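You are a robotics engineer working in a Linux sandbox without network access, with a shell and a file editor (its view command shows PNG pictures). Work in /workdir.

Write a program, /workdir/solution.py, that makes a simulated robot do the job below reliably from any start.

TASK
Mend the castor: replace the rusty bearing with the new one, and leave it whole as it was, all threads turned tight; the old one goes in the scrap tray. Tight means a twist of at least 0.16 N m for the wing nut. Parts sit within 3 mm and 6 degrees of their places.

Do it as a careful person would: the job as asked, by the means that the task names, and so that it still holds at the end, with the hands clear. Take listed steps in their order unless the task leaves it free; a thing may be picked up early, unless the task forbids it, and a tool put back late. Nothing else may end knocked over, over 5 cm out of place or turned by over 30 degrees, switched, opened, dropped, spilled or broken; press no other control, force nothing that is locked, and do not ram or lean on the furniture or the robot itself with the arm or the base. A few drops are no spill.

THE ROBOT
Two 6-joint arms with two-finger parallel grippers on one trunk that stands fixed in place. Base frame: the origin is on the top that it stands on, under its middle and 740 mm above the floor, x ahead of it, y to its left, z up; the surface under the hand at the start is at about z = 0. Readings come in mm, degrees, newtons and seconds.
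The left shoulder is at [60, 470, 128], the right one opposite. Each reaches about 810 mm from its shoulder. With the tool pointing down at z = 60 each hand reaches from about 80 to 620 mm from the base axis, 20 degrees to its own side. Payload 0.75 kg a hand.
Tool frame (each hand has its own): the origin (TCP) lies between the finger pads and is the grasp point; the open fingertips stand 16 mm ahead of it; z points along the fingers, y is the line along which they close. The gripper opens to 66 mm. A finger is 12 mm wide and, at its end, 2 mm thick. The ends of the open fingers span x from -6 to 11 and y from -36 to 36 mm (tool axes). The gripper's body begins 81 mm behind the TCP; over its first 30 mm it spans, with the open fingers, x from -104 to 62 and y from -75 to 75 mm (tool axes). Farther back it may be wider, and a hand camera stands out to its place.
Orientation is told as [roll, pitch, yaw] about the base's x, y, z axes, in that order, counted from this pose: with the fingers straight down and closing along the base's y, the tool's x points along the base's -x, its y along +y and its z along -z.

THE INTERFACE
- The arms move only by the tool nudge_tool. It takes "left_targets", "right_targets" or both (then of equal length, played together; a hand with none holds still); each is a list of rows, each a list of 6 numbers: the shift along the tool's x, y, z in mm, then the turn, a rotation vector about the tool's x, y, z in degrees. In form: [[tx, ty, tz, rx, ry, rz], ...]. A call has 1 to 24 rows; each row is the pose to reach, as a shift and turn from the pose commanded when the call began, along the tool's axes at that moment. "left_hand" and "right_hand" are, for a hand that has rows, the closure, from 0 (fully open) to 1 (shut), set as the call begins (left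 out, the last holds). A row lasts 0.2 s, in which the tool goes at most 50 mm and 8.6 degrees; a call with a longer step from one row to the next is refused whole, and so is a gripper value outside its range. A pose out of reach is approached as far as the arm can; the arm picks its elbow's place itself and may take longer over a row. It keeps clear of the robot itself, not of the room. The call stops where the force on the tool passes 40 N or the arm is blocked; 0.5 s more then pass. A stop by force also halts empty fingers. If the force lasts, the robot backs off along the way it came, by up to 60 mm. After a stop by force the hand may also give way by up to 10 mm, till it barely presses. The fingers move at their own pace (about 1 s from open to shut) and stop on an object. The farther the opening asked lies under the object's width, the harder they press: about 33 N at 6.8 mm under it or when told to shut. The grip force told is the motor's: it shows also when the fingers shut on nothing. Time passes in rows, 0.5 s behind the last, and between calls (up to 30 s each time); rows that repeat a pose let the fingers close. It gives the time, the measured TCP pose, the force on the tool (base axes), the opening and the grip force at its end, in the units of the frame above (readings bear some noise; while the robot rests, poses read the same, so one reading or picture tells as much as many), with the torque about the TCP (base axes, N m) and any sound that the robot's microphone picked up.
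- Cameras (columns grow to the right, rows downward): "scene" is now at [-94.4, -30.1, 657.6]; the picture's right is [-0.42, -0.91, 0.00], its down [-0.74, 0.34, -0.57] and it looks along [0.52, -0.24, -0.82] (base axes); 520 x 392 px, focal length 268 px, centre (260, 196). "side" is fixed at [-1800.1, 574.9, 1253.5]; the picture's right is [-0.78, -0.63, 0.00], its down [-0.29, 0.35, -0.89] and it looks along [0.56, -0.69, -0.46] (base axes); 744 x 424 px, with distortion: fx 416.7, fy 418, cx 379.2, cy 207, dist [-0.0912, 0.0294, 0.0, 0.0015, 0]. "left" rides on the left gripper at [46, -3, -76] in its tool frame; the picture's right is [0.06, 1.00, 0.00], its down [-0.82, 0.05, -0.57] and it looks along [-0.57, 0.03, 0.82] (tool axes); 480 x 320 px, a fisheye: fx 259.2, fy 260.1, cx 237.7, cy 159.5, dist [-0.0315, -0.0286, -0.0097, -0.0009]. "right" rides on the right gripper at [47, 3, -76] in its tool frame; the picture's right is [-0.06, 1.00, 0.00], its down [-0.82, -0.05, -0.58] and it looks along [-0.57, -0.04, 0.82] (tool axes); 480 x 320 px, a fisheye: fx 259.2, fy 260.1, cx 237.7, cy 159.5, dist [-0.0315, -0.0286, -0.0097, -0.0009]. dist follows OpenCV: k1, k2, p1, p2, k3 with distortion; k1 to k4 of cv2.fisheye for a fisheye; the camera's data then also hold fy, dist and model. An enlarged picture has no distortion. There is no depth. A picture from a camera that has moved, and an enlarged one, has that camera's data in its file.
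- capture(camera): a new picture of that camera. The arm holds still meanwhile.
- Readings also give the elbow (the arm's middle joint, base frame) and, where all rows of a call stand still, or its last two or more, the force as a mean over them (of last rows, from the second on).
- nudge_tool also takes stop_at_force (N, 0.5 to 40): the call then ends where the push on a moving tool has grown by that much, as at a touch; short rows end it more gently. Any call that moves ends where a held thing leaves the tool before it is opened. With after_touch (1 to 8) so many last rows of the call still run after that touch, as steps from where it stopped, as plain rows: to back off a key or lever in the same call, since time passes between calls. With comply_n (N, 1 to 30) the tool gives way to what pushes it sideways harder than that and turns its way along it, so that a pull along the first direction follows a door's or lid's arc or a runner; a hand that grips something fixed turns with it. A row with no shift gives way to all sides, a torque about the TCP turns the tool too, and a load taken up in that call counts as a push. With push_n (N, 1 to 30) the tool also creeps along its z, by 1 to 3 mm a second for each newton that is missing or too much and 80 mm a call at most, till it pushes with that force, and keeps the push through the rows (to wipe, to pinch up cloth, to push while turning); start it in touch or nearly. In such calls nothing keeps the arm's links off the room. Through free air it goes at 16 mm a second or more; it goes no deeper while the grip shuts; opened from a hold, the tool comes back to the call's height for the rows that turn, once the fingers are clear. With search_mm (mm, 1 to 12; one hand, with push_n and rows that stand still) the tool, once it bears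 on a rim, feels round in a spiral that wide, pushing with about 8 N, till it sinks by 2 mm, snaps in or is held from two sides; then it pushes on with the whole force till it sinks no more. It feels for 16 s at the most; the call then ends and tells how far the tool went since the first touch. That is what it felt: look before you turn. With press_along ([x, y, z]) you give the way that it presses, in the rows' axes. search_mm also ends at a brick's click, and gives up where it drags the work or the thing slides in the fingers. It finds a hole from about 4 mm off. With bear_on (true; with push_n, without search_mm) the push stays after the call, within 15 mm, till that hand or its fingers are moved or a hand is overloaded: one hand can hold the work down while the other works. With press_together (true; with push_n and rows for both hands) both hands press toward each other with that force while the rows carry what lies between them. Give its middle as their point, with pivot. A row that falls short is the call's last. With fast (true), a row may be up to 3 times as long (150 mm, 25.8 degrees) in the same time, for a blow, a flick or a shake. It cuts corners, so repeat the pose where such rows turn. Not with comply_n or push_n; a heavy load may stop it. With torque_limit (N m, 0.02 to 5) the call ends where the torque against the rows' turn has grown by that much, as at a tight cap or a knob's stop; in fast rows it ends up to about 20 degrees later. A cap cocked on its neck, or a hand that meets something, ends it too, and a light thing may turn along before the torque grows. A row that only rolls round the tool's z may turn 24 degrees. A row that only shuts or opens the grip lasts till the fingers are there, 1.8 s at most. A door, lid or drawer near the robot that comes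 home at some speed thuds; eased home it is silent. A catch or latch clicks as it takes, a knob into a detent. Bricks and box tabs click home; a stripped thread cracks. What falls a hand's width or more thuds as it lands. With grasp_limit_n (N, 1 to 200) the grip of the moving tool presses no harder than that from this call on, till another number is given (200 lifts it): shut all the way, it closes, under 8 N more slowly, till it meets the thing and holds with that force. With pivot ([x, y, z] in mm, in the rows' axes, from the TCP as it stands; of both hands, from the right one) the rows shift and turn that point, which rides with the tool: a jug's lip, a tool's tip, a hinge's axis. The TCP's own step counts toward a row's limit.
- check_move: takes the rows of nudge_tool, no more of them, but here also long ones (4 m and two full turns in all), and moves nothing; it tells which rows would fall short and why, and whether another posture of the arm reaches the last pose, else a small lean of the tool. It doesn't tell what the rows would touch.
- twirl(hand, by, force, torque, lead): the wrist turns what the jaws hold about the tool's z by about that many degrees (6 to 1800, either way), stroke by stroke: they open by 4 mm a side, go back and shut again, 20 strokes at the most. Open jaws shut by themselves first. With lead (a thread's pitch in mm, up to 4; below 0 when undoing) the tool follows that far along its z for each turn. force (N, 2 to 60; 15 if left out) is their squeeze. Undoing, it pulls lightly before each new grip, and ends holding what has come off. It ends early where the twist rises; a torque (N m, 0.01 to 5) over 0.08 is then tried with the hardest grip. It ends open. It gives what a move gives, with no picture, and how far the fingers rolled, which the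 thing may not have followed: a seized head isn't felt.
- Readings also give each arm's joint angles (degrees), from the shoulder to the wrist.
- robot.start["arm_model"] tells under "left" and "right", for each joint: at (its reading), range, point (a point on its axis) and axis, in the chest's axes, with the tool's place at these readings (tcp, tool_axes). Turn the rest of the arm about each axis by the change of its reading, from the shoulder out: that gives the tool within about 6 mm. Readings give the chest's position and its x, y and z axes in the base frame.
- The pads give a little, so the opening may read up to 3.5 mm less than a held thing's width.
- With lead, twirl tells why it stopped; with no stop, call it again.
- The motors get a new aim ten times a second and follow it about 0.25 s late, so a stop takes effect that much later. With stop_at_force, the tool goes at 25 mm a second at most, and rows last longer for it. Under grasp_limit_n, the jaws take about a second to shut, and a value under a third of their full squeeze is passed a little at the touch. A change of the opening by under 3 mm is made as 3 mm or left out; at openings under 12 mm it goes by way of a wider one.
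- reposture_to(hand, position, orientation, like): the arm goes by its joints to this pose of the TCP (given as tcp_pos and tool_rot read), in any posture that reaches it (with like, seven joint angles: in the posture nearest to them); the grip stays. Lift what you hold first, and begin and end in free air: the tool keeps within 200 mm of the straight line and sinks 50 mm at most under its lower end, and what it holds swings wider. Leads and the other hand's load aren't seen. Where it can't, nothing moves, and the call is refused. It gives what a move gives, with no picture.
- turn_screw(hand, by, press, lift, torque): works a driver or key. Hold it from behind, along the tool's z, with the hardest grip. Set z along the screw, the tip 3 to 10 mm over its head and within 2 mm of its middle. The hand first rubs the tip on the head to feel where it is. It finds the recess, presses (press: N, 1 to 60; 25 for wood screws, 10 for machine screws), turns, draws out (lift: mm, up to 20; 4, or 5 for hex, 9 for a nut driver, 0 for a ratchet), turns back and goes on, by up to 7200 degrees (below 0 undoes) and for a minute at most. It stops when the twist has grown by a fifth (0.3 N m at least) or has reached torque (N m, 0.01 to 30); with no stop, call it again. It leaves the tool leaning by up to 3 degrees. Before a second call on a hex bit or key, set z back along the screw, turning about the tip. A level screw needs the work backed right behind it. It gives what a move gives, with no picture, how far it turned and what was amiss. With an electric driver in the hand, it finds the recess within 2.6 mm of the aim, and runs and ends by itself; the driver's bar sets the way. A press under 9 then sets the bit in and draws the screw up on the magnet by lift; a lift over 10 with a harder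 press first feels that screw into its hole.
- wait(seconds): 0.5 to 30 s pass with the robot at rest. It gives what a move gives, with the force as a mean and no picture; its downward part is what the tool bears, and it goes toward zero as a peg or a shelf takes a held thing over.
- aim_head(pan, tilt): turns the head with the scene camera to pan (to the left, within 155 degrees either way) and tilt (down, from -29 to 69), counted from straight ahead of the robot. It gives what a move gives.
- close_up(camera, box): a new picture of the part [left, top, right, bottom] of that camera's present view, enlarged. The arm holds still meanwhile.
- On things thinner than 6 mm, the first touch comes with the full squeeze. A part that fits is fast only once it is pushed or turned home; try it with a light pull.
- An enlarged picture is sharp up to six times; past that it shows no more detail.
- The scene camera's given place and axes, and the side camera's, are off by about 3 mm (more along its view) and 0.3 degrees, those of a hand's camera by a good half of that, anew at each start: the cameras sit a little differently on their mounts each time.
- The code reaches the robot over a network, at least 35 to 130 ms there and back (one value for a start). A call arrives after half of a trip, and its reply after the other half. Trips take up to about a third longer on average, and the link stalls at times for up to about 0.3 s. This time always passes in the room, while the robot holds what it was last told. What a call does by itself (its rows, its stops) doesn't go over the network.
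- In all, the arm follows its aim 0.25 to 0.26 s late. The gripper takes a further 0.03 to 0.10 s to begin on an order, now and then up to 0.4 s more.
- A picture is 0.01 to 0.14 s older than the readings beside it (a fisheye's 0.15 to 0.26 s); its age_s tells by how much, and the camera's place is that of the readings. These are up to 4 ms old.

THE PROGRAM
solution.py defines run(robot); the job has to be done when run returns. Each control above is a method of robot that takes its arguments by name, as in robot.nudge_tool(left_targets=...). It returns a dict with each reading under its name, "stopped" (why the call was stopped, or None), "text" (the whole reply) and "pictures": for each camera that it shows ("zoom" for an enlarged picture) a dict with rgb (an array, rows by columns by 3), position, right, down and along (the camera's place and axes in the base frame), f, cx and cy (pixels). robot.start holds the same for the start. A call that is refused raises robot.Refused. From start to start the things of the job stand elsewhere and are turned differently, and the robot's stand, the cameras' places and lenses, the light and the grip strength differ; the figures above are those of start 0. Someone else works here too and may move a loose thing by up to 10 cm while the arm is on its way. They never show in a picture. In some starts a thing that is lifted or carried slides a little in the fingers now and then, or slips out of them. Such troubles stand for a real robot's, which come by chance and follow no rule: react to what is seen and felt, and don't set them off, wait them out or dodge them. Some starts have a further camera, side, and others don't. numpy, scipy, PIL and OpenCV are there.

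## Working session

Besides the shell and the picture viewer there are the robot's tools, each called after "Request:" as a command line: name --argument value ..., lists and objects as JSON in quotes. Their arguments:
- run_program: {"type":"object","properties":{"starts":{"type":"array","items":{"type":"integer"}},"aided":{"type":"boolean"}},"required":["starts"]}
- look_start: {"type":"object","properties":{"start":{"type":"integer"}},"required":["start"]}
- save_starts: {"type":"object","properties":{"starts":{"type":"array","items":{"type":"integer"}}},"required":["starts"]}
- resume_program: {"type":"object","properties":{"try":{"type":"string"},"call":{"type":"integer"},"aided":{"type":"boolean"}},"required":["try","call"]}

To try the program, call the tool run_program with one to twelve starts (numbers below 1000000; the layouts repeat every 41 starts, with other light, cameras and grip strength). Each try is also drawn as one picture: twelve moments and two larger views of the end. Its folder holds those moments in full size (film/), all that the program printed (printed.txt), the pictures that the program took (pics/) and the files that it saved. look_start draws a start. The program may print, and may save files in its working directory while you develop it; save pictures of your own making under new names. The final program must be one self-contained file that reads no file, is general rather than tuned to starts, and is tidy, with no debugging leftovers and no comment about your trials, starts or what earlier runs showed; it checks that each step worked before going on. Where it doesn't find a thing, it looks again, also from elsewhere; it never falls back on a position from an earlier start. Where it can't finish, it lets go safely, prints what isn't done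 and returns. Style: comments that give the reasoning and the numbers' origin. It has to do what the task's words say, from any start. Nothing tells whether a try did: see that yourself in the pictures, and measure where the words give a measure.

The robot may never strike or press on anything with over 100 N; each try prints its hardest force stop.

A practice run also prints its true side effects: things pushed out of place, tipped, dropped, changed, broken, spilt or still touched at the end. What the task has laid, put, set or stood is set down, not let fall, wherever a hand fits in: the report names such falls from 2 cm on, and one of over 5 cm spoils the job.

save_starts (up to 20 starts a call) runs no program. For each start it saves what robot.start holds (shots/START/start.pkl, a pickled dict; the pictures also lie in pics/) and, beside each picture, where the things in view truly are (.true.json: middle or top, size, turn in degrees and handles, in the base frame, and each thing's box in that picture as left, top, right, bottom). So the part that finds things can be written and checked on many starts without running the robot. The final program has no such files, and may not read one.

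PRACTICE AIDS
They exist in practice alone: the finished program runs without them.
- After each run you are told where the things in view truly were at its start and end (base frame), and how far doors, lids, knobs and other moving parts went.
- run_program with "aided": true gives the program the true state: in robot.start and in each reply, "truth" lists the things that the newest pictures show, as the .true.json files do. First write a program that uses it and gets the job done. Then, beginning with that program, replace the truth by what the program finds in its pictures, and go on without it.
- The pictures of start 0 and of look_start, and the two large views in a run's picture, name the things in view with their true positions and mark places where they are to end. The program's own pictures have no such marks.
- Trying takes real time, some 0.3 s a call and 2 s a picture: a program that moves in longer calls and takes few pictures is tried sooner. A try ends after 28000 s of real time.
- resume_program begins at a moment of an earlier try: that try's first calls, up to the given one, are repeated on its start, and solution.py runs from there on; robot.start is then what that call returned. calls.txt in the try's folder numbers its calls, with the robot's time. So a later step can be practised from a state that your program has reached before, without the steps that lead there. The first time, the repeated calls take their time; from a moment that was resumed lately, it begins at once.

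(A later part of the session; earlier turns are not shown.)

```bash
cd /workdir; cat src/d_room.py src/e_find.py
```

```text
# ---------------------------------------------------------------------------------------------
# What is known of the table
# ---------------------------------------------------------------------------------------------

class Column:
    """An obstacle that stands on the table: a rectangle grown by a radius, up to some height."""

    def __init__(self, p, top, radius=0.0, half=(0, 0), R=LEVEL):
        self.p, self.top, self.radius, self.half, self.R = p * FLAT, top, radius, np.array(half), R

    @classmethod
    def of(cls, box, p, R):
        return cls(p + R @ (box.low + box.high) / 2, box.high[2], 0, (box.high - box.low)[:2] / 2, R)

    def distance(self, points):
        out = abs((points - self.p) @ self.R[:, :2]) - self.half
        beside = norm(np.maximum(out, 0), axis=-1) + np.minimum(out.max(-1), 0) - self.radius
        above = points[..., 2] - self.top
        return np.hypot(np.maximum(beside, 0), np.maximum(above, 0)) + np.minimum(np.maximum(beside, above), 0)

    def rim(self, margin):
        corners = np.array(list(itertools.product((-1, 1), repeat=2))) * self.half @ self.R[:, :2].T
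        return (self.p + corners[:, None] + circle(self.radius + margin)).reshape(-1, 3)


class Chart:
    """A picture redrawn as a plan of the level z, between two corners."""

    def __init__(self, view, low, high, z=4.0, cell=2.5):
        self.view, self.low, self.z, self.cell = view, np.array(low[:2], float), z, cell
        x, y = np.meshgrid(np.arange(low[0], high[0], cell), np.arange(low[1], high[1], cell))
        self.points = np.dstack([x, y, np.full(x.shape, z)])
        self.seen, self.colour = view.shows(self.points), view.colour(self.points)
        # The mat's hue varies by 0.04, and steel, which is the most like it, is 0.2 away.
        self.mat = self.seen & (norm(self.colour[..., :2], axis=-1) < 0.11)

    def covered_by(self, columns, margin=5):
        """The cells on which these columns appear from the camera."""
        mask, eye = np.zeros(self.seen.shape, np.uint8), self.view.p
        for column in columns:
            rim, top = column.rim(margin), min(column.top + margin, eye[2] - 10)
            outline = np.vstack([rim, eye + (rim - eye) * (eye[2] - self.z) / (eye[2] - top)])
            cells = np.round((outline[:, :2] - self.low) / self.cell).astype(np.int32)
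            cv2.fillConvexPoly(mask, cv2.convexHull(cells), 1)
        return mask > 0

    def patches(self, mask, least):
        """The connected pieces of a mask that cover so many mm^2, the largest first."""
        labels = ndimage.label(ndimage.binary_opening(mask & self.seen))[0]
        areas = np.bincount(labels.ravel())[1:] * self.cell ** 2
        return [labels == i + 1 for i in np.argsort(-areas) if areas[i] >= least]

    def rectangle(self, patch):
        """The middle of the smallest rectangle round a patch, and the direction of its long side."""
        middle, sides, angle = cv2.minAreaRect(self.points[patch][:, :2].astype(np.float32))
        return np.r_[middle, 0], angle + 90 * (sides[1] > sides[0])

    def distances(self, mask):
        """A function that tells how far points are from the mask, seen from above."""
        table = ndimage.distance_transform_edt(~mask) * self.cell
        return lambda points: ndimage.map_coordinates(
            table, ((points[:, :2] - self.low) / self.cell).T[::-1], order=1, mode="nearest")

    def spots(self, part, ignored):
        """Places where something of this part's size and hue lies on a plain ground, the best first."""
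        known = self.seen & ~ignored
        like = known & ~self.mat & hue_is(self.colour, part.hue)
        size = min(part.radius, 22) / self.cell
        inner, outer = (cv2.getStructuringElement(cv2.MORPH_ELLIPSE, (2 * int(r) + 1,) * 2).astype(np.float32)
                        for r in (size + 1, part.radius / self.cell + 16 / self.cell))
        near, around = (cv2.filter2D(like.astype(np.float32), -1, disc / disc.sum()) for disc in (inner, outer))
        score = ndimage.gaussian_filter(near - around, 4 / self.cell)
        peaks = (score == ndimage.maximum_filter(score, int(30 / self.cell))) & (score > 0.1)
        return self.points[peaks][np.argsort(-score[peaks])] * FLAT


class Room:
    """Where things are, and how near a hand comes to them."""
    LOW, HIGH = (-20, -500), (620, 500)  # the part of the table that the hands reach
    TALL = 275  # large things that aren't ours may be as high as the leaflet

    def __init__(self):
        self.castor, self.axes = None, None  # the castor's frame
        self.tray = None  # its pose
        self.stack = {part: part.seat * UP for part in [OLD] + KEPT}  # their feet, from the castor's origin
        self.wings = 0.0  # the direction of the nut's wings, while it is on the stem
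        self.lying = {}  # parts and their poses
        self.to_bulk, self.to_clutter = None, None  # distances to large strange things, and to all but bare mat

    def stem_shape(self, without=None):
        """The stem with the rings on it. The nut isn't round, and is dealt with by itself."""
        return Shape([STEM], [(solid, at) for part, at in self.stack.items() if part not in (NUT, without)
                              for solid in part.solids])

    def castor_columns(self):
        return ([Column.of(box, self.castor, self.axes) for box in FRAME]
                + [Column(self.castor, 128, 25), Column(self.castor, STEM_TOP, 8)]
                + [Column(self.castor, at[2] + part.height, part.radius + 1) for part, at in self.stack.items()])

    def grounds(self):
        """The outlines of the plate and the tray, on which a part could come to lie."""
        return [Column.of(PLATE, self.castor, self.axes)] + ([Column.of(TRAY, *self.tray)] if self.tray else [])

    def columns(self, without=None):
        columns = self.castor_columns() + [Column.of(PLATE, self.castor, self.axes)]
        if self.tray:
            (p, R), (x, y, top) = self.tray, TRAY.high
            columns += [Column(p + R @ [a * (x - 2), b * (y - 2), 0], top, 2, (abs(b) * x, abs(a) * y), R)
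                        for a, b in ((1, 0), (-1, 0), (0, 1), (0, -1))]
        return columns + [self.column_of(part) for part in self.lying if part is not without]

    def column_of(self, part):
        p, R = self.lying[part]
        middle, hull = p + R @ part.middle, p + part.hull() @ R.T
        return Column(middle, hull[:, 2].max(), norm((hull - middle) * FLAT, axis=1).max())

    def in_tray(self, place):
        return bool(self.tray) and TRAY.hollow.holds((place * FLAT - self.tray[0]) @ self.tray[1] + 9 * UP)

    def floor(self, place):
        if self.in_tray(place):
            return TRAY.hollow.low[2]
        return PLATE.high[2] * PLATE.holds((place * FLAT - self.castor) @ self.axes + UP)

    def clearance(self, p, R, gap, columns, load=()):
        """The least room round a hand in this pose, less a margin that grows away from its fingertips."""
        balls = np.vstack([BODY, Fingers(gap).hull(), np.c_[np.reshape(load, (-1, 3)), np.zeros(len(load))]])
        points = p + balls[:, :3] @ R.T
        room = np.min([column.distance(points) for column in columns], 0)
        room = np.minimum(room, np.hypot(self.to_bulk(points), np.maximum(points[:, 2] - self.TALL, 0)))
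        room[:len(BODY)] = np.minimum(room, points[:, 2])[:len(BODY)]
        # The hand's attitude is sure to some 3 degrees: a twentieth of the lever.
        return (room - balls[:, 3] - 0.05 * norm(balls[:, :3] - TIP, axis=1)).min()

    def arm_clearance(self, arm, q, gap, columns):
        """The same for these joint angles, with the forearm and whatever the hand holds."""
        p, R, joints, _ = arm.chain.links(q)
        load = arm.grasp[0] + arm.part.hull() @ arm.grasp[1].T if arm.part else ()
        forearm = np.linspace(joints[2], joints[4], 10)
        return min(self.clearance(p + arm.shift, arm.skew @ R, gap, columns, load),
                   min(column.distance(forearm).min() for column in columns) - 45)


# ---------------------------------------------------------------------------------------------
# Getting about, and finding things
# ---------------------------------------------------------------------------------------------

class Scout:
    """Moves the hands from place to place, and keeps the Room up to date."""
    LEAN = 15  # lets the hands reach over the stem, and still grips a flat ring low on both sides
    GATE = 242  # the height at which fingertips and held parts pass over the stem

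    def __init__(self, robot):
        self.link, self.room = Link(robot), Room()
        self.arms = [Arm(self.link, side) for side in ("left", "right")]
        self.fitter = None  # the arm that works on the castor

    def home_pose(self, arm):
        """Over the arm's own side of the table, where it hides none of the work from the head."""
        place = np.array([240, 0.8 * arm.chain.shoulder[1], 320])
        return place, tool_axes(arm.heading(place), self.LEAN)

    def go_home(self, arm):
        p, R = self.home_pose(arm)
        if norm(arm.pose()[0] - p) > 40:
            self.travel(arm, p, R)

    def travel(self, arm, p, R):
        """Go to a pose by the shortest of some simple routes that keeps clear of everything."""
        arm.recall(p, R)
        start, goal = arm.joints(), arm.joints_for(p, R, slack=3)
        if goal is None:
            raise Mishap("a pose is out of reach")
        if self.room.to_bulk is None:
            return arm.swing(goal, rest=2)  # nothing is known yet, but the hands begin above everything
        stops, exits = [start, goal], []
        for ways_out in (self.ways_out(arm, start), self.ways_out(arm, goal)):
            first = len(stops)
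            stops += ways_out
            own = range(first, len(stops))
            exits.append([()] + [(i,) for i in own] + [(i, j) for i in own for j in own[-1:] if i != j])
        places = [arm.chain.forward(q)[0] for q in stops]
        routes = [(0, *out, *back[::-1], 1) for out, back in itertools.product(*exits)]
        routes.sort(key=lambda route: sum(norm(places[i] - places[j]) + 60 for i, j in zip(route, route[1:])))
        columns, legs = self.room.columns(), {}

        def room_at(q):
            return min(self.room.arm_clearance(arm, q, arm.gap(), columns), arm.chain.forward(q)[0][2] - 35)

        def spare(i, j):
            """The soft arm strays by some 15 mm on its way, but less near the ends of it."""
            if (i, j) not in legs:
                count = int(max(norm(places[i] - places[j]) / 14, abs(stops[i] - stops[j]).max() / 6)) + 2
                legs[i, j] = min(room_at(q) - min(16, *(room - 2 + 0.1 * norm(arm.chain.forward(q)[0] - place)
                                                        for room, place in ends))
                                 for q in np.linspace(stops[i], stops[j], count))
            return legs[i, j]

        ends = [(room_at(start), places[0]), (room_at(goal), places[1])]
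        for allowance, route in itertools.product((0, 8), routes):
            if all(spare(i, j) >= -allowance for i, j in zip(route, route[1:])):
                for i in route[1:]:
                    arm.swing(stops[i], rest=2 * (i == 1))
                return None
        raise Mishap("there is no clear way")

    def ways_out(self, arm, q):
        """Joint angles above and behind a pose; the last are high up and drawn in toward the shoulder."""
        p, R, _ = arm.chain.forward(q)
        p, R = p + arm.shift, arm.skew @ R
        back = -unit(R[:, 0] * -FLAT)
        poses = [(p + rise * UP + behind * back, R) for rise, behind in ((70, 0), (10, 90), (70, 90), (210, 0), (150, 90))
                 if p[2] + rise < 330]
        out = (p - arm.chain.shoulder) * FLAT
        high = arm.chain.shoulder * FLAT + unit(out) * np.clip(norm(out) - 100, 250, 430) + 300 * UP
        poses.append((high, tool_axes(arm.heading(p), self.LEAN)))
        return [q for pose in poses if (q := arm.joints_for(*pose)) is not None]

    def close_up(self, view, place, radius):
        """An enlarged picture of what that view showed round a place."""
        middle, half = view.project(place), radius * view.f[0] / norm(place - view.p) * 1.15
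        box = np.r_[np.maximum(middle - half, 0), np.minimum(middle + half, view.size)]
        for arm in self.arms:
            if arm.side == view.camera:
                return arm.look(box)
        return self.link.picture(view.camera, box)

    def head_views(self):
        """Pictures of the table with the arms out of the way: straight ahead, then to either side."""
        for arm in self.arms:
            self.go_home(arm)
        for pan in (0, -30, 30):
            self.link("aim_head", pan=pan, tilt=58)
            view = self.link.picture("scene")
            self.link.learn_hue(view, Chart(view, (60, -350), (480, 350), cell=10).points)
            yield view

    def hand_views(self):
        """Pictures from the hands: round the castor, which hides things from the head, then farther off."""
        room = self.room
        away = bearing_of(room.castor)
        places = [room.castor + 110 * toward(away + angle) for angle in (0, 60, -60, 180)]
        for place in places + [np.array([x, y, 0]) for x in (380, 160) for y in (-250, 0, 250)]:
            for arm, turn in itertools.product(sorted(self.arms, key=lambda a: norm(a.chain.shoulder - place)), (1, 0)):
                # Along the head's line of sight, the castor would be in the way once more.
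                heading = arm.heading(place) + turn * 45 * np.sign(arm.heading(place))
                p, R = place - 150 * toward(heading) + 230 * UP, tool_axes(heading, self.LEAN)
                q = arm.joints_for(p, R)
                if q is not None and room.arm_clearance(arm, q, OPEN, room.columns()) > 25 and not arm.part:
                    self.use(arm)
                    self.travel(arm, p, R)
                    view = arm.look(None)
                    fit = find_pose(view, Shape([PLATE], room.stem_shape().solids), room.castor, room.axes, 6, [1.5, 1.5, 1],
                                    80 * UP)
                    if fit.quality > Fit.FAIR:
                        arm.correct(view, fit, room.castor)
                    yield view
                    break

    def use(self, arm):
        """Make room for this arm, and have its camera ready."""
        for other in self.arms:
            if other is not arm:
                self.go_home(other)
        for turn in (0, -25, 25):
            if arm.mount is None:
                p, R = self.home_pose(arm)
                self.travel(arm, p, rot(z=turn) @ R)
                arm.open()
                arm.calibrate()
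        if arm.mount is None:
            raise Impasse(f"the {arm.side} hand's camera doesn't show its fingers")

    def find_castor(self, view):
        """The red bumper high over a blue plate; the leaflet's drawings of them are too small to pass."""
        room = self.room
        low, high = (Chart(view, room.LOW, room.HIGH, z) for z in (9, BUMPER.seat + 14))
        for plate in low.patches(hue_is(low.colour, "blue"), 5000):
            middle, along = low.rectangle(plate)
            for red in high.patches(hue_is(high.colour, "red") & (norm((high.points - middle) * FLAT, axis=2) < 90), 1200):
                place = high.points[red].mean(0) * FLAT
                axes = rot(z=along + 180 * (toward(along) @ (middle - place) < 0))
                fit = find_pose(self.close_up(view, place + 100 * UP, 150), Shape([PLATE], room.stem_shape().solids),
                                place, axes, [8, 5, 2], [0.3, 0.3, 4])
                if fit.quality > Fit.FAIR:
                    room.castor, room.axes = fit.p * FLAT, righting(fit.R[:, 2]) @ fit.R
                    return True
        return False

    def find_tray(self, view):
        chart = Chart(view, self.room.LOW, self.room.HIGH, z=20)
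        for patch in chart.patches(hue_is(chart.colour, "orange"), 4000):
            middle, along = chart.rectangle(patch)
            fit = find_pose(self.close_up(view, middle, 110), Shape([TRAY]), middle, rot(z=along - 90), [5, 5, 0], [0, 0, 5])
            if fit.quality > Fit.FAIR:
                self.room.tray = fit.p * FLAT, fit.R
                return True
        return False

    def map_table(self, view):
        """Note where the mat is bare, what else stands on it, and which parts are no longer where they lay."""
        room = self.room
        chart = Chart(view, room.LOW, room.HIGH)
        for part, (p, _) in list(room.lying.items()):
            if chart.mat[norm((chart.points - p) * FLAT, axis=2) < min(part.radius, 20)].mean() > 0.7:
                del room.lying[part]
        clutter = ndimage.binary_opening(~chart.mat)
        strange = clutter & ~chart.covered_by(room.columns() + room.grounds(), 12)
        room.to_clutter = chart.distances(clutter)
        room.to_bulk = chart.distances(np.any([~chart.seen, *chart.patches(strange, 4500)], 0))

    def identify(self, view, part, place):
        """The part's pose, if it is what lies at about that place."""
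        fits = [Fit(view, part.shape, place + self.room.floor(place) * UP, rot(z=yaw), [6, 6, 3], part.turn(2, 15), part.middle)
                for yaw in ((0, 45, 90, 135) if part.winged else (0,))]
        fit = max(fits, key=lambda f: f.quality)
        fit = find_pose(view, part.shape, fit.p, fit.R, 2, part.turn(1.5, 5), part.middle)
        return fit if fit.quality > Fit.FAIR and self.looks_like(view, part, fit) else None

    @staticmethod
    def looks_like(view, part, fit):
        """Several rings have much the same outline: tell them apart by their colour."""
        top = part.solids[0].outline[:, 1].max()
        points = fit.p + (circle(0.85 * part.solids[0].outline[:, 0].max(), 36) + 0.9 * top * UP) @ fit.R.T
        points = points[view.shows(points)]
        return len(points) > 5 and hue_is(view.colour(points), part.hue).mean() > 0.3

    def search_view(self, view, part):
        room = self.room
        chart = Chart(view, room.LOW, room.HIGH, part.height / 2 + 2)
        others = [room.column_of(other) for other in room.lying]
        spots = chart.spots(part, chart.covered_by(room.castor_columns() + others, 3))
        for place in spots[room.to_bulk(spots) > 10][:5]:
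            zoom = self.close_up(view, place, 60)
            fit = self.identify(zoom, part, place)
            if fit:
                # From afar the distance is unsure, but the part lies on the table.
                middle = zoom.on_plane(zoom.project(fit.p + fit.R @ part.middle), room.floor(place) + part.middle[2])
                room.lying[part] = middle - part.middle, righting(fit.R[:, 2]) @ fit.R
                return True
        return False

    def loose_parts(self):
        """The parts whose place isn't known."""
        known = [*self.room.stack, *self.room.lying, *(arm.part for arm in self.arms)]
        return [part for part in [NEW, OLD] + KEPT if part not in known]

    def take_stock(self):
        """Look the table over, and search for whatever is missing."""
        room = self.room
        room.tray = None
        for view in self.head_views():
            if room.castor is None and not self.find_castor(view):
                continue
            if room.tray is None:
                self.find_tray(view)
                self.map_table(view)
            for part in self.loose_parts():
                self.search_view(view, part)
            if room.tray:
                break
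        if room.castor is None:
            raise Impasse("the castor is nowhere to be seen")
        self.fitter = min(self.arms, key=lambda arm: norm(arm.chain.shoulder - room.castor))
        if self.loose_parts() or not room.tray:
            self.meet_castor()
            for view in self.hand_views():
                if (room.tray or self.find_tray(view)) and all([self.search_view(view, p) for p in self.loose_parts()]):
                    break

    def meet_castor(self):
        """The fitter's first look at the castor, from so far off that its unknown error does no harm."""
        arm, room = self.fitter, self.room
        heading = arm.heading(room.castor)
        for behind, turn in ((75, 0), (100, 0), (75, 20)):
            if arm.errors:
                return
            self.use(arm)
            self.travel(arm, room.castor - behind * toward(heading + turn) + 255 * UP, tool_axes(heading + turn, self.LEAN))
            view = arm.look()
            middle = (BUMPER.seat + BUMPER.height / 2) * UP
            chart = Chart(view, room.castor - 70, room.castor + 70, middle[2], cell=1.5)
            for red in chart.patches(hue_is(chart.colour, "red"), 1200)[:1]:
                rough = Fit(view, room.stem_shape(), chart.points[red].mean(0) * FLAT, LEVEL, [4, 4, 6], [3, 3, 0], middle)
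                fit = find_pose(view, room.stem_shape(), rough.p, rough.R, 2, [2, 2, 0], middle)
                if fit.quality > Fit.FAIR:
                    arm.correct(view, fit, room.castor)
        if not arm.errors:
            raise Impasse("the hand's camera doesn't find the castor")
```

```bash
cd /workdir; sed -n 1,300p src/f_job.py
```

```text
# ---------------------------------------------------------------------------------------------
# The job
# ---------------------------------------------------------------------------------------------

class Job(Scout):
    ASIDE, SCRAP, CASTOR = "aside", "in the scrap tray", "on the castor"
    HOVER = 60  # the height from which the hand looks at what lies on the table
    TIGHT = 0.32  # N m: twice what is asked, since the wrist's friction blurs the reading by half of that

    def __init__(self, robot):
        super().__init__(robot)
        self.tight = True  # the nut
        self.steps = ([(part, self.ASIDE) for part in KEPT[::-1]] + [(OLD, self.SCRAP)]
                      + [(part, self.CASTOR) for part in [NEW] + KEPT])

    # ----- On the table -----

    def stance(self, arm, part, place, headings, leans, least=1.0):
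        """The most natural attitude, and opening, in which the hand has room to come down on a place."""
        room, natural = self.room, arm.heading(place)
        columns, options = room.columns(without=part), []
        for heading, lean in itertools.product(headings, leans):
            options.append((abs(wrap(heading - natural)) / 25 + abs(lean - leans[0]) / 7, heading, lean))
        best = np.inf, None
        for cost, heading, lean in sorted(options):
            R = tool_axes(heading, lean)
            p = place + max(part.hold, 2.5) * UP - R @ part.pinch
            if cost > best[0] or arm.slack(p + self.HOVER * UP, R) < 15:
                continue
            for gap, price in ((OPEN, 0), (min(part.width + 7, OPEN), 1)):
                spare = min(room.clearance(p + rise * UP, R, gap, columns) for rise in (0, 20, 40, self.HOVER))
                total = cost + price + max(12 - spare, 0) ** 2 / 15
                if spare > least and total < best[0]:
                    q = arm.joints_for(p, R)
                    if q is not None and room.arm_clearance(arm, q, gap, columns) > least - 20 * bool(arm.part):
                        best = total, (R, gap)
        return best[1]

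    def headings_round(self, arm, place):
        return arm.heading(place) + np.arange(-105, 106, 7.5)

    def nut_lean(self):
        """The nut is turned about the tool's axis, which is to be as upright as the arm's reach allows."""
        arm, place = self.fitter, self.room.castor + (THREAD_END + NUT.hold + TIP[2]) * UP
        return next((lean for lean in np.arange(0, 12, 0.5)
                     if arm.slack(place, tool_axes(arm.heading(place), lean)) > 9), 12)

    def grasp_for(self, arm, part):
        place, axes = self.room.lying[part]
        if part.winged:
            wings = bearing_of(axes[:, 0])
            return self.stance(arm, part, place, (wings, wings + 180), self.nut_lean() + np.array([0, 8, 16, 24]))
        return self.stance(arm, part, place, self.headings_round(arm, place), (self.LEAN, 22, 29, 36))

    def pick_up(self, part, arms):
        """With the first of these arms that can."""
        room = self.room
        arm, grasp = next(((arm, grasp) for arm in arms if (grasp := self.grasp_for(arm, part))), (None, None))
        if not arm:
            raise Mishap(f"no hand can get at the {part.name}")
        (R, gap), place = grasp, room.lying[part][0]
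        p = place + max(part.hold, 2.5) * UP - R @ part.pinch
        self.use(arm)
        self.travel(arm, p + self.HOVER * UP, R)
        self.spot_lying(arm, part)
        over = p + (part.height - part.hold + 8) * UP
        arm.reach(over, R, 2, 2, rest=1)
        view = arm.look()
        fit = find_pose(view, part.shape, *room.lying[part], 2, part.turn(1, 4), part.middle)
        if fit.quality < Fit.FAIR:
            del room.lying[part]
            raise Mishap(f"the {part.name} isn't under the hand")
        arm.correct(view, fit, place)
        axes = righting(fit.R[:, 2]) @ fit.R
        if part.winged:
            R = rot(z=wrap(bearing_of(axes[:, 0]) - bearing_of(R[:, 0]), 180)) @ R
        if gap < OPEN:
            arm.open(gap)
        arm.reach(over, R, 1.2, 3)
        arm.reach(p, R, 1.0, 3)
        arm.take(part, place, axes)
        del room.lying[part]
        arm.line(arm.pose()[0] + self.HOVER * UP)

    def spot_lying(self, arm, part, own=False):
        """Find a part below the hand, and correct the arm by it. If the hand has only just put it
        there (`own`), it is rather the part's place that isn't known exactly."""
        room, view = self.room, arm.look()
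        place, axes = room.lying.pop(part)
        fit = find_pose(view, part.shape, place, axes, 4, part.turn(2, 6), part.middle)
        if fit.quality < Fit.GOOD or not self.looks_like(view, part, fit):
            chart = Chart(view, place - 70, place + 70, place[2] + part.height / 2, cell=1.5)
            found = (self.identify(view, part, spot) for spot in chart.spots(part, ~chart.seen)[:2])
            fit = next(filter(None, found), None)
        if not fit or tilt_of(fit.R[:, 2]) > 12 or abs(fit.p[2] - place[2]) > 15:
            raise Mishap(f"the {part.name} isn't where it lay")
        # The readings are less than 20 mm off: any more, and it is the part that has moved.
        moved = norm((fit.p - place) * FLAT) > 20
        if own or moved:
            place = fit.p * FLAT + room.floor(fit.p) * UP
        arm.correct(view, fit, place)
        room.lying[part] = place, righting(fit.R[:, 2]) @ fit.R
        if moved and not own:
            raise Mishap(f"the {part.name} has been moved")

    def way_down(self, arm, place, least=1.0):
        """The heading in which the arm can set down what it holds at this place, or None."""
        lean = tilt_of(-arm.grasp[1][:, 2])
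        stance = self.stance(arm, arm.part, place, self.headings_round(arm, place)[8:-8], [lean], least)
        return bearing_of(stance[0][:, 1]) - 90 if stance else None

    def free_spot(self, arm, taker):
        """A place on the bare mat where the arm can put its part down and the taker can pick it up."""
        room, part = self.room, arm.part
        spots = np.array(list(itertools.product(range(80, 480, 15), range(-420, 421, 15), [0])), float)
        columns = room.columns() + room.grounds()
        spare = np.minimum(room.to_clutter(spots), np.min([column.distance(spots) for column in columns], 0))
        # Comfortably within reach, near the castor, and with room for open fingers all round.
        cost = (sum(np.maximum(abs(norm((spots - a.chain.shoulder) * FLAT, axis=1) - 400) - 60, 0) for a in (arm, taker))
                + 0.3 * norm(spots - room.castor, axis=1) + 6 * np.maximum(70 - spare, 0))
        if NEW in room.lying:
            cost += 2 * np.maximum(130 - norm(spots - room.lying[NEW][0], axis=1), 0)
        cost[spare < part.radius + 14] = np.inf
        for least, count in ((10, 60), (2, 300)):
            for spot in spots[np.argsort(cost)[:min(count, np.isfinite(cost).sum())]]:
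                if self.way_down(arm, spot, least) is not None and (taker is arm or self.stance(
                        taker, part, spot, self.headings_round(taker, spot)[8:-8], (self.LEAN, 22, 29), least)):
                    return spot
        raise Impasse(f"there is no free place for the {part.name}")

    def set_down(self, arm, place):
        room, part = self.room, arm.part
        heading = self.way_down(arm, place)
        self.use(arm)
        self.travel(arm, *arm.pose_for_load(place + (self.HOVER + 10) * UP, heading))
        self.check_ground(arm, place)
        # The fingertips may reach lower than the part. The last centimetre is felt for.
        p, R = arm.pose_for_load(place, heading)
        p = p + max(place[2] - (p + R @ TIP)[2], 0) * UP
        arm.reach(p + 11 * UP, R, 3, 2)
        for _ in range(3):
            arm.press(3)
            if arm.pose()[0][2] < p[2] + 7:
                break
        else:
            raise Mishap(f"something is in the way under the {part.name}")
        at, axes = arm.load()
        room.lying[part] = at * FLAT + place[2] * UP, righting(axes[:, 2]) @ axes
        arm.open(min(arm.gap() + 14, OPEN))
        arm.line(arm.pose()[0] + self.HOVER * UP, rest=2)
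        arm.open()
        self.spot_lying(arm, part, own=True)

    def check_ground(self, arm, place):
        """Someone may have moved the tray, or have put something on the free place."""
        room = self.room
        if room.in_tray(place):
            arm.look()
            view = arm.look(None)
            fit = find_pose(view, Shape([TRAY]), *room.tray, 6, [2, 2, 3], 14 * UP)
            chart = Chart(view, fit.p - 35, fit.p + 35)
            if fit.quality > Fit.FAIR and norm(fit.p - room.tray[0]) < 22 and hue_is(
                    chart.colour[chart.seen], "orange").mean() > 0.7:
                return arm.correct(view, fit, room.tray[0])
        else:
            chart = Chart(arm.look(), place - 50, place + 50)
            if not chart.patches(~chart.mat & (norm((chart.points - place) * FLAT, axis=2) < arm.part.radius + 10), 120):
                return None
        self.take_stock()
        raise Mishap("the place to set it down has changed")

    # ----- On the stem -----

    def gate_pose(self):
        arm, castor = self.fitter, self.room.castor
        R = tool_axes(arm.heading(castor), self.LEAN)
        return castor + (self.GATE + 3) * UP - R @ TIP, R

    def go_over_stem(self, p, R):
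        arm = self.fitter
        self.use(arm)
        if norm((arm.tip() - self.room.castor) * FLAT) > 15:
            self.travel(arm, p, R)
        arm.reach(p, R, 5, 2, rest=1)

    def sight(self, play=2.0, doubtful=None):
        """Correct the fitter's pose by a look at the castor, leaving out a part whose place is in doubt."""
        arm, room = self.fitter, self.room
        view = arm.look()
        blockers = list(view.blockers)
        for part in {doubtful, NUT} & room.stack.keys():
            view.block(part.shape, room.castor + room.stack[part], rot(z=room.wings))
        fit = find_pose(view, room.stem_shape(doubtful), room.castor, LEVEL, play, [0.4 * play, 0.4 * play, 0], 160 * UP)
        if fit.quality < Fit.FAIR:
            raise Mishap("the castor doesn't look as it should")
        arm.correct(view, fit, room.castor)
        view.blockers = blockers
        return view

    def gauge(self, part, play=2.0, spins=(0,)):
        """See whether a part is on the stem, about where it is thought to be, and note just how it sits."""
        room, view = self.room, self.sight(play, doubtful=part)
        view.block(room.stem_shape(without=part), room.castor, LEVEL)
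        free = 0.4 if part.winged else 1.0  # the thread centres the nut; the rings have play
        fit = max((find_pose(view, part.shape, room.castor + room.stack[part], rot(z=room.wings + spin),
                             [free, free, 1.5], part.turn(0.5 * free, 10), part.middle) for spin in spins),
                  key=lambda f: f.quality)
        at = fit.p - room.castor
        if fit.quality < Fit.FAIR - 0.07 or at[2] < part.seat - 3 or norm(at * FLAT) > 4 or not self.looks_like(view, part, fit):
            return False
        room.stack[part] = at
        if part.winged:
            room.wings = bearing_of(fit.R[:, 0])
        return True

    def seated(self, part):
        return part in self.room.stack and self.room.stack[part][2] < part.seat + 2

    def confirm(self, part, **options):
        """Like gauge; a part that isn't found where it should be is looked for all along the stem."""
        room = self.room
        heights = [room.stack.get(part, part.seat * UP), *np.arange(part.seat, STEM_TOP - 2, 8)[:, None] * UP]
        for room.stack[part] in heights:
            try:
                if self.gauge(part, **options):
                    return
            except Mishap:
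                continue
        del room.stack[part]
        raise Mishap(f"the {part.name} isn't on the stem")

    def grip_on_stem(self, part, pulling):
        arm, room = self.fitter, self.room
        self.go_over_stem(*self.gate_pose())
        self.confirm(part, play=3.0)
        place, heading, hold = room.castor + room.stack[part], arm.heading(room.castor), part.hold
        over = place + (part.height + 8) * UP
        if part in (OLD, NEW) and pulling:
            # A bearing is a tight fit. Only a deep grip will pull it, and the fingertips find room
            # for that between the fork's legs, where they close along the wheel.
            square = heading + wrap(bearing_of(room.axes[:, 1]) - heading, 180)
            heading, hold = square, -6.5
        R = tool_axes(heading, self.LEAN)
        if abs(wrap(heading - arm.heading(room.castor))) > 5:
            self.move_on_stem(over[2] - arm.tip()[2], wrap(heading - bearing_of(-arm.pose()[1][:, 0])), 60)
        arm.reach(over - R @ TIP, R, 2, 2, rest=1)
        self.sight()
        arm.reach(over - R @ TIP, R, 1.2, 3)
        arm.reach(place + hold * UP - R @ TIP, R, 1.0, 4)
        arm.take(part, place, LEVEL)
        del room.stack[part]

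    def move_on_stem(self, rise, turn, speed):
        """Move the fingertips up the stem and round it, in short enough pieces that they keep to it."""
        arm = self.fitter
        pieces = int(abs(turn) / 25) + 1
        for _ in range(pieces):
            R = rot(z=turn / pieces) @ arm.pose()[1]
            arm.line(arm.tip() + rise / pieces * UP - R @ TIP, R, speed)

    def draw_off(self):
        """Lift the held part off the stem. The arm gives about a millimetre to the newton, so by how
        much it stays behind tells how hard it pulls."""
        arm, behind, step = self.fitter, 0.0, 10.0
        while (left := self.GATE - 3 - arm.load()[0][2]) > 4:
            before = arm.tip()[2]
            # On the way up the hand turns toward where it reaches farthest.
            turn = wrap(arm.heading(self.room.castor) - bearing_of(-arm.pose()[1][:, 0]))
            step = min(step, left)
            self.move_on_stem(step, turn * min(step / max(left - 35, 1), 1) * (step > 10), 60 if behind < 8 else 20)
            rose = arm.tip()[2] - before
            behind += step - rose
            step = 6.0 if rose < 0.6 * step else 100.0 if behind < 8 else 14.0
            if behind > 50:
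                raise Mishap(f"the {arm.part.name} won't come off")

    def poise(self, place, heading):
        """Bring the held part's foot to a place over the stem, as closely as the camera can tell."""
        arm = self.fitter
        for _ in range(4):
            arm.reach(*arm.pose_for_load(place, heading), 0.6, 4, rest=1)
            seen = self.sight(1.5).load_seen
            miss = arm.load()[0] - place
            if seen and norm(miss * FLAT) < 0.9 and abs(miss[2]) < 3:
                return
        if not seen or norm(miss * FLAT) > 2:
            raise Mishap(f"the {arm.part.name} can't be lined up")

    def thread_on(self, top, aim, heading):
        """Lead the held part's bore over something whose top is at this height and offset."""
        arm, place = self.fitter, self.room.castor + aim * FLAT
        for _ in range(3):
            self.poise(place + (top + 6) * UP, heading)
            # If it misses, this is how far the soft arm is bent: some 10 N.
            arm.line(*arm.pose_for_load(place + (top - 10) * UP, heading), speed=20)
            if arm.load()[0][2] > top - 5:
                self.sight()
            at, axes = arm.load()
            if at[2] < top - 2.5 and tilt_of(axes[:, 2]) < 12:
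                return
```

```bash
cd /workdir; sed -n 301,520p src/f_job.py; cat dev/mk.sh dev/hooks.py dev/full.py dev/show.py dev/n.sh dev/ed.py
```

```text
            arm.press(2, rows=4)
            arm.line(arm.pose()[0] + 12 * UP, speed=40)
        raise Mishap(f"the {arm.part.name} doesn't go on")

    def put_on(self):
        arm, room = self.fitter, self.room
        part, heading = arm.part, arm.heading(room.castor)
        self.go_over_stem(*arm.pose_for_load(room.castor + (self.GATE - 6 * part.winged) * UP, heading))
        self.sight(3.0)
        self.thread_on(STEM_TOP, np.zeros(3), heading)
        if part is NUT:
            arm.press(3, rows=5)
            room.wings, self.tight = bearing_of(arm.load()[1][:, 0]), False
            return self.let_go(THREAD_END)
        if part is BUMPER:
            self.thread_on(SLEEVE.seat + SLEEVE.height, room.stack[SLEEVE], heading)
        return self.push_home()

    def push_home(self):
        """Lower the held part to its seat; one that sticks is pushed, but no harder than it needs."""
        arm = self.fitter
        part, force = arm.part, 4
        if part is not NEW:
            arm.line(arm.pose()[0] + (part.seat + 3 - arm.load()[0][2]) * UP, speed=45)
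        for _ in range(20):
            before = arm.load()[0][2]
            arm.press(force, rows=8 if before < part.seat + 8 else 20)
            now = arm.load()[0][2]
            if before - now < 1 and now < part.seat + 3.5 or now < part.seat + 2 and force == 4:
                break
            if before - now < min(12, (before - part.seat) / 2):
                if force == 30:
                    break
                force = min(force + (8 if force == 4 else 4), 30)
        if force > 4:
            arm.press(3)
        self.let_go(max(arm.load()[0][2], part.seat) if force > 4 else part.seat)

    def let_go(self, height):
        arm, part = self.fitter, self.fitter.part
        self.room.stack[part] = height * UP
        arm.open()
        if not part.winged:
            arm.line(arm.pose()[0] + min(30, self.GATE - arm.tip()[2]) * UP, rest=2)
        self.confirm(part)

    # ----- The wing nut -----

    def nut_pose(self, spin, rise=0.0):
        room = self.room
        R = tool_axes(self.fitter.heading(room.castor), self.nut_lean(), spin)
        return room.castor + (room.stack[NUT][2] + NUT.hold + rise) * UP - R @ NUT.pinch, R

    def spin(self):
        """How far the wrist is rolled, clockwise from above."""
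        arm = self.fitter
        return wrap(arm.heading(self.room.castor) - bearing_of(-arm.pose()[1][:, 0]))

    def approach_nut(self):
        """Come down with the open fingers on both sides of the nut, which they clear at any roll."""
        arm = self.fitter
        if norm(arm.pose()[0] - self.nut_pose(0)[0]) > 12:
            self.go_over_stem(*self.gate_pose())
            self.confirm(NUT, play=3.0, spins=(0, 45, 90, 135))
            arm.reach(*self.nut_pose(0), 2, 3, rest=1)
            self.confirm(NUT)

    def grip_nut(self, sense):
        """Grip the hub between the wings, with the wrist wound back for a stroke in that sense."""
        arm, room = self.fitter, self.room
        spin = -sense * 15 + wrap(arm.heading(room.castor) - room.wings + sense * 15, 180)
        arm.roll(spin - self.spin())
        arm.reach(*self.nut_pose(spin), 1.5, 3, rest=1)
        arm.take(NUT, room.castor + room.stack[NUT], rot(z=room.wings))
        return spin

    def stroke(self, sense, **options):
        """Turn the nut by up to half a turn, let go, and see where that has brought it."""
        arm, room = self.fitter, self.room
        spin = self.grip_nut(sense)
        stopped = self.turn_nut(sense * 88 - spin, **options)
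        turned = self.spin() - spin
        arm.open()
        room.wings -= turned
        room.stack[NUT] = room.stack[NUT] - turned / 360 * PITCH * UP
        arm.roll(-sense * 88 - self.spin())
        self.confirm(NUT, spins=(0, sense * 35))
        return stopped

    def turn_nut(self, angle, pace=22.5, **options):
        arm, calls = self.fitter, int(abs(angle) / pace / 24) + 1
        return any(arm.roll(angle / calls, -angle / calls / 360 * PITCH, pace, **options) for _ in range(calls))

    def unscrew(self):
        arm, room = self.fitter, self.room
        self.approach_nut()
        self.tight = False
        for _ in range(22):
            if room.stack[NUT][2] > THREAD_END - 0.9:
                break
            self.stroke(-1)
        else:
            raise Mishap("the wing nut doesn't come up")
        # A last half turn brings it clear of the thread, and the wings into line with the hand.
        self.stroke(-1)
        arm.roll(-self.grip_nut(-1))
        before = arm.tip()[2]
        arm.line(arm.pose()[0] + 10 * UP, speed=25)
        if arm.tip()[2] - before < 5:
            arm.line(arm.pose()[0] - 6 * UP, speed=25)
            arm.open()
            room.stack[NUT] = room.stack[NUT] - UP
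            raise Mishap("the wing nut is still on its thread")
        del room.stack[NUT]
        arm.line(*arm.pose_for_load(arm.load()[0] * FLAT + (STEM_TOP + 3) * UP, arm.heading(room.castor)), speed=30)
        p, R = self.gate_pose()
        arm.line(p - 12 * UP, R)

    def tighten(self):
        room = self.room
        self.approach_nut()
        for _ in range(26):
            # The wrist follows a quarter of a second late: go slowly where the nut may seat.
            near = room.stack[NUT][2] < NUT.seat + 1.6
            if self.stroke(1, pace=3.5 if near else 22.5, torque_limit=self.TIGHT):
                if not self.seated(NUT):
                    self.stroke(-1)
                    raise Mishap("the wing nut binds before it is down")
                self.tight = True
                return
        raise Mishap("the wing nut doesn't get tight")

    # ----- The order of things -----

    def holder(self, part):
        return next((arm for arm in self.arms if arm.part is part), None)

    def is_done(self, part, goal):
        room = self.room
        if goal == self.CASTOR:
            return self.seated(part) and (self.tight or part is not NUT)
        return part in room.lying and (goal == self.ASIDE or room.in_tray(room.lying[part][0]))

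    def advance(self, part, goal):
        """Take a part one step nearer to its goal, from wherever it is."""
        room, arm = self.room, self.holder(part)
        if part in room.stack and part is NUT:
            self.tighten() if goal == self.CASTOR else self.unscrew()
        elif part in room.stack:
            self.grip_on_stem(part, pulling=goal != self.CASTOR)
            self.push_home() if goal == self.CASTOR else self.draw_off()
        elif part in room.lying:
            end = room.tray[0] if goal == self.SCRAP else room.castor
            self.pick_up(part, sorted(self.arms, key=lambda a: norm(a.chain.shoulder - end)))
        elif not arm:
            self.find_again(part)
        elif goal == self.CASTOR and arm is self.fitter:
            self.put_on()
        elif goal == self.SCRAP and self.way_down(arm, room.tray[0] + room.floor(room.tray[0]) * UP) is not None:
            self.set_down(arm, room.tray[0] + room.floor(room.tray[0]) * UP)
        else:
            other = next(a for a in self.arms if a is not arm)
            self.set_down(arm, self.free_spot(arm, other if goal == self.SCRAP else self.fitter))

    def find_again(self, part):
        self.take_stock()
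        if part in self.loose_parts():
            self.go_over_stem(*self.gate_pose())
            self.confirm(part, play=3.0, spins=(0, 45, 90, 135) if part.winged else (0,))

    def withdraw(self):
        """After a mishap: open empty hands, and lift them straight out of wherever they are."""
        for arm in self.arms:
            if not arm.part and arm.gap() < OPEN - 3:
                arm.open()
            if self.room.castor is not None and norm((arm.tip() - self.room.castor) * FLAT) < 20:
                if arm.part:
                    self.draw_off()
                else:
                    arm.roll(-self.spin())
                    arm.line(*self.gate_pose())
            elif arm.tip()[2] < self.HOVER - 10:
                arm.line(arm.pose()[0] + (self.HOVER - arm.tip()[2]) * UP)

    def persist(self, done, step, what):
        mishaps = 0
        while not done():
            try:
                if mishaps and troubled:
                    self.withdraw()
                troubled = False
                step()
            except Mishap as mishap:
                print(f"{what}: {mishap}")
                mishaps, troubled = mishaps + 1, True
                if mishaps > 5:
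                    raise Impasse(f"{what}: {mishap}") from None

    def begin(self):
        self.take_stock()
        if self.loose_parts() or not self.room.tray:
            raise Mishap("the new bearing or the scrap tray can't be seen")
        self.meet_castor()

    def mend(self):
        self.persist(lambda: self.room.tray and self.fitter.errors and not self.loose_parts(), self.begin, "Looking round")
        while self.steps:
            part, goal = self.steps[0]
            self.persist(lambda: self.is_done(part, goal), lambda: self.advance(part, goal), f"Putting the {part.name} {goal}")
            del self.steps[0]
        self.withdraw()
        for arm in self.arms:
            self.go_home(arm)


#!/bin/sh
# mk.sh [RUN CALL] [extra.py]
cd /workdir; cat src/*.py dev/hooks.py dev/full.py > solution.py
if [ -n "$2" ]; then echo "RESUME=('$1',$2)" >> solution.py; [ -n "$3" ] && cat dev/$3 >> solution.py; else echo "RESUME=None" >> solution.py; [ -n "$1" ] && cat dev/$1 >> solution.py; fi
python -c "import runpy; runpy.run_path('solution.py')['run']" && python -m pyflakes solution.py 2>/dev/null | head -5

import pickle,time,traceback,sys,glob,os
np.set_printoptions(precision=1,suppress=True,linewidth=170)
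LOG=[]; TRUTH={}; NCALL=[0]; NOTES=[]
def note(*a): NOTES.append('[%d] '%NCALL[0]+' '.join(('%.2f'%x if isinstance(x,float) else str(x)) for x in a))
def callers(k=2,n=3):
    f=sys._getframe(k); o=[]
    while f and len(o)<n:
        if f.f_code.co_name[0] not in '<_' and f.f_code.co_name not in('look','picture','close_up','nudge','drive','play','find_pose'): o.append(f.f_code.co_name)
        f=f.f_back
    return '<'.join(o)
_call=Link.__call__
def _c(s,control,**k):
    o=_call(s,control,**k); NCALL[0]+=1
    for t in o.get('truth',[]): TRUTH[t['name']]=t
    if o.get('stopped'): print('   [%d] stopped:'%NCALL[0],o['stopped'][:140]); note('STOP',o['stopped'])
    for l in o.get('text','').split('\n'):
        if 'sound' in l.lower() or 'hear' in l.lower(): note('SOUND',l[:150])
    return o
Link.__call__=_c
_nudge=Arm.nudge
def _n(s,rows,gap=None,**k):
    try: return _nudge(s,rows,gap,**k)
    finally: note('   ',s.side[0],callers(2,2),len(rows),'tip',s.tip(),'F',s.reading('contact_force').round(0),'Tz',float(s.reading('ft_torque')[2]),'gap',s.gap(),'j7 %.0f'%s.reading('joint angles')[6],k.get('push_n',''))
Arm.nudge=_n
_pic=Link.picture
def _p(s,camera,box=None):
    v=_pic(s,camera,box)
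    v.rec=dict(n=NCALL[0],camera=camera,rgb=cv2.imencode('.jpg',v.rgb,[1,96])[1],f=v.f,c=v.c,dist=v.dist,p0=v.p.copy(),R0=v.R.copy(),fits=[],tag=callers(2,2),hue=v.mat_hue,truth={k:dict(t) for k,t in TRUTH.items()},st={a:b for a,b in s.state.items() if a not in('arm_model','text','pictures','truth')})
    v.rec['i']=len(LOG); LOG.append(v.rec); return v
Link.picture=_p
_fit=Fit.__init__
def _f(s,view,shape,p,R,play,turn,pivot=(0,0,0)):
    _fit(s,view,shape,p,R,play,turn,pivot)
    part=[q for q in [OLD,NEW]+KEPT if q.shape is shape]; name=part[0].name if part else type(shape.solids[0][0] if hasattr(shape,'solids') else shape).__name__
    t=TRUTH.get(name)
    note('  fit',view.rec['i'] if hasattr(view,'rec') else '',callers(2,2),name,'q',float(s.quality),'moved',s.moved,'p',s.p,'tilt %.1f'%tilt_of(s.R[:,2]),*(('yaw %.0f'%bearing_of(s.R[:,0]),) if name in('wing nut','Box') else ()),*(('TRUE',t['centre'],t['foot_top_z'][0],t['yaw'],t['tilt']) if t else ()))
    if hasattr(view,'rec'):
        view.rec.update(p=view.p.copy(),R=view.R.copy())
        view.rec['fits'].append(dict(name=name,p=s.p,R=s.R,p0=np.array(p,float),R0=R,vp=view.p.copy(),vR=view.R.copy(),quality=s.quality,moved=s.moved,pixels=getattr(s,'pixels',None),borne_out=getattr(s,'borne_out',None)))
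Fit.__init__=_f
_cor=Arm.correct
def _k(s,view,fit,place): _cor(s,view,fit,place); note('  shift',s.side[0],s.shift,rotvec(s.skew))
Arm.correct=_k
_like=Scout.looks_like
def _l(view,part,fit):
    o=_like(view,part,fit); top=part.solids[0].outline[:,1].max(); P=fit.p+(circle(0.85*part.solids[0].outline[:,0].max(),36)+0.9*top*UP)@fit.R.T; P=P[view.shows(P)]
    if len(P): c=np.median(view.colour(P),0); note('  colour',view.camera,part.name,o,*map(float,c),'share',float(hue_is(view.colour(P),part.hue).mean()))
    return o
Scout.looks_like=staticmethod(_l)
def tag(t): LOG[-1]['tag']=t
def save():
    pickle.dump(LOG,open('log.pkl','wb')); open('notes.txt','w').write('\n'.join(NOTES)+'\n')
import io
class Pk(pickle.Pickler):
    def persistent_id(s,o): return ('part',o.name) if isinstance(o,Part) else ('robot',) if o is ROBOT[0] else None
class Upk(pickle.Unpickler):
    def persistent_load(s,i): return ROBOT[0] if i[0]=='robot' else [p for p in [OLD,NEW]+KEPT if p.name==i[1]][0]
ROBOT=[None]; CK={}
def state_of(J):
    A=lambda a:{k:v for k,v in vars(a).items() if k not in('link','chain')}
    d=dict(arms=[A(a) for a in J.arms],room={k:v for k,v in vars(J.room).items() if not k.startswith('to_')},maps=MAPS[-2:],hues=J.link.mat_hues,state={k:v for k,v in J.link.state.items() if k not in('pictures',)},
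           job={k:v for k,v in vars(J).items() if k not in('link','room','arms','fitter')},fitter=J.fitter and J.fitter.side,truth=TRUTH)
    b=io.BytesIO(); Pk(b).dump(d); return b.getvalue()
MAPS=[]
_dist=Chart.distances
def _d(s,mask): MAPS.append((s.low,s.cell,np.packbits(mask),mask.shape)); return _dist(s,mask)
Chart.distances=_d
def restore(robot,run,n):
    d=Upk(io.BytesIO(pickle.load(open(glob.glob('/workdir/runs/%s*/ck.pkl'%run)[0],'rb'))[n])).load()
    import types
    st={**d['state'],**robot.start}; st['arm_model']=d['state']['arm_model']; J=Job(types.SimpleNamespace(start={**st,**{k:d['state'][k] for k in('chest position','chest axes')}})); J.link.robot=robot; J.link.mat_hues=d['hues']
    for a,x in zip(J.arms,d['arms']): vars(a).update(x)
    vars(J.room).update(d['room']); vars(J).update(d['job']); J.fitter=d['fitter'] and [a for a in J.arms if a.side==d['fitter']][0]; TRUTH.update(d['truth'])
    J.room.to_clutter,J.room.to_bulk=[Chart.distances(types.SimpleNamespace(low=l,cell=c),np.unpackbits(m)[:sh[0]*sh[1]].reshape(sh)>0) for l,c,m,sh in d['maps']]
    NCALL[0]=n; return J
_adv=Job.advance
def _a(J,part,goal):
    CK[NCALL[0]]=state_of(J); where='held' if J.holder(part) else 'stem' if part in J.room.stack else 'lying' if part in J.room.lying else 'lost'
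    note('== STEP',part.name,where,'->',goal,'t %.0f'%J.link.state['clock'],'cpu %.0f'%time.process_time()); return _adv(J,part,goal)
Job.advance=_a
_mi=Mishap.__init__
def _m(s,*a): _mi(s,*a); note('!! MISHAP',*a,callers(2,4))
Mishap.__init__=_m
def run(robot):
    ROBOT[0]=robot; t0=time.time(); J=None
    for t in robot.start.get('truth',[]): TRUTH[t['name']]=t
    try:
        J=restore(robot,*RESUME) if RESUME else Job(robot)
        main(J)
    except Exception: traceback.print_exc(file=sys.stdout,limit=-4)
    if J: print('left',[(p.name,g) for p,g in J.steps[:1]],'calls',NCALL[0],'pics',len(LOG),'real %.0f'%(time.time()-t0),'cpu %.0f'%time.process_time())
    save(); pickle.dump(CK,open('ck.pkl','wb'))
def main(J): J.mend()
from dv import *
import re,types
def load(run):
    L=pickle.load(open(glob.glob(f'/workdir/runs/{run}*/log.pkl')[0],'rb'))
    for r in L: r['rgb']=cv2.imdecode(r['rgb'],1)
    return L
if __name__=='__main__':
    L=load(sys.argv[1]); pat=sys.argv[2]; n=int(sys.argv[3]) if len(sys.argv)>3 else 3; k=float(sys.argv[4]) if len(sys.argv)>4 else 1; fits=len(sys.argv)<6
    ims=[]
    for i,r in enumerate(L):
        if re.search(pat,f"{i}#{r['tag']}#{r['camera']}#{r['n']}"):
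            F=[types.SimpleNamespace(**f) for f in r['fits'] if f['borne_out'] is not None] if fits else []
            ims.append(draw(types.SimpleNamespace(rgb=r['rgb']),F[-2:],k,f"{i} {r['tag']} c{r['n']} "+' '.join('%.2f'%f.quality for f in F),.75))
    sheet(ims,n)
#!/bin/sh
# n.sh RUN from to [grep -v pattern]   (call numbers)
awk -v a=$2 -v b=$3 '{n=substr($1,2)+0; if(n>=a&&n<=b)print}' /workdir/runs/$1*/notes.txt | grep -v -E "${4:-NOTHING}" | sed -E 's/ +/ /g; s/\[ /[/g; s/\.00? / /g; s/\.0,/,/g' | cut -c1-175
import glob
def rep(old,new,count=1):
    hits=[f for f in sorted(glob.glob('/workdir/src/*.py')) if old in open(f).read()]
    assert len(hits)==1,(hits,old[:80])
    s=open(hits[0]).read(); assert count==0 or s.count(old)==count,(s.count(old),old[:80])
    open(hits[0],'w').write(s.replace(old,new))
def redef(name,new,indent='    '):
    """replace a whole method/function by name"""
    import re
    pat=re.compile(r'^(?:%s@\w+\n)?%sdef %s\(.*?(?=^%s(?:def |@|# -----|class )|^\S|\Z)'%(indent,indent,name,indent),re.S|re.M)
    hits=[(f,m) for f in sorted(glob.glob('/workdir/src/*.py')) for m in pat.finditer(open(f).read())]
    assert len(hits)==1,(name,[h[0] for h in hits])
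    f,m=hits[0]; s=open(f).read(); tail=m.group(0)[len(m.group(0).rstrip('\n')):]
    open(f,'w').write(s[:m.start()]+(new.strip('\n')+tail if new else '')+s[m.end():])
```

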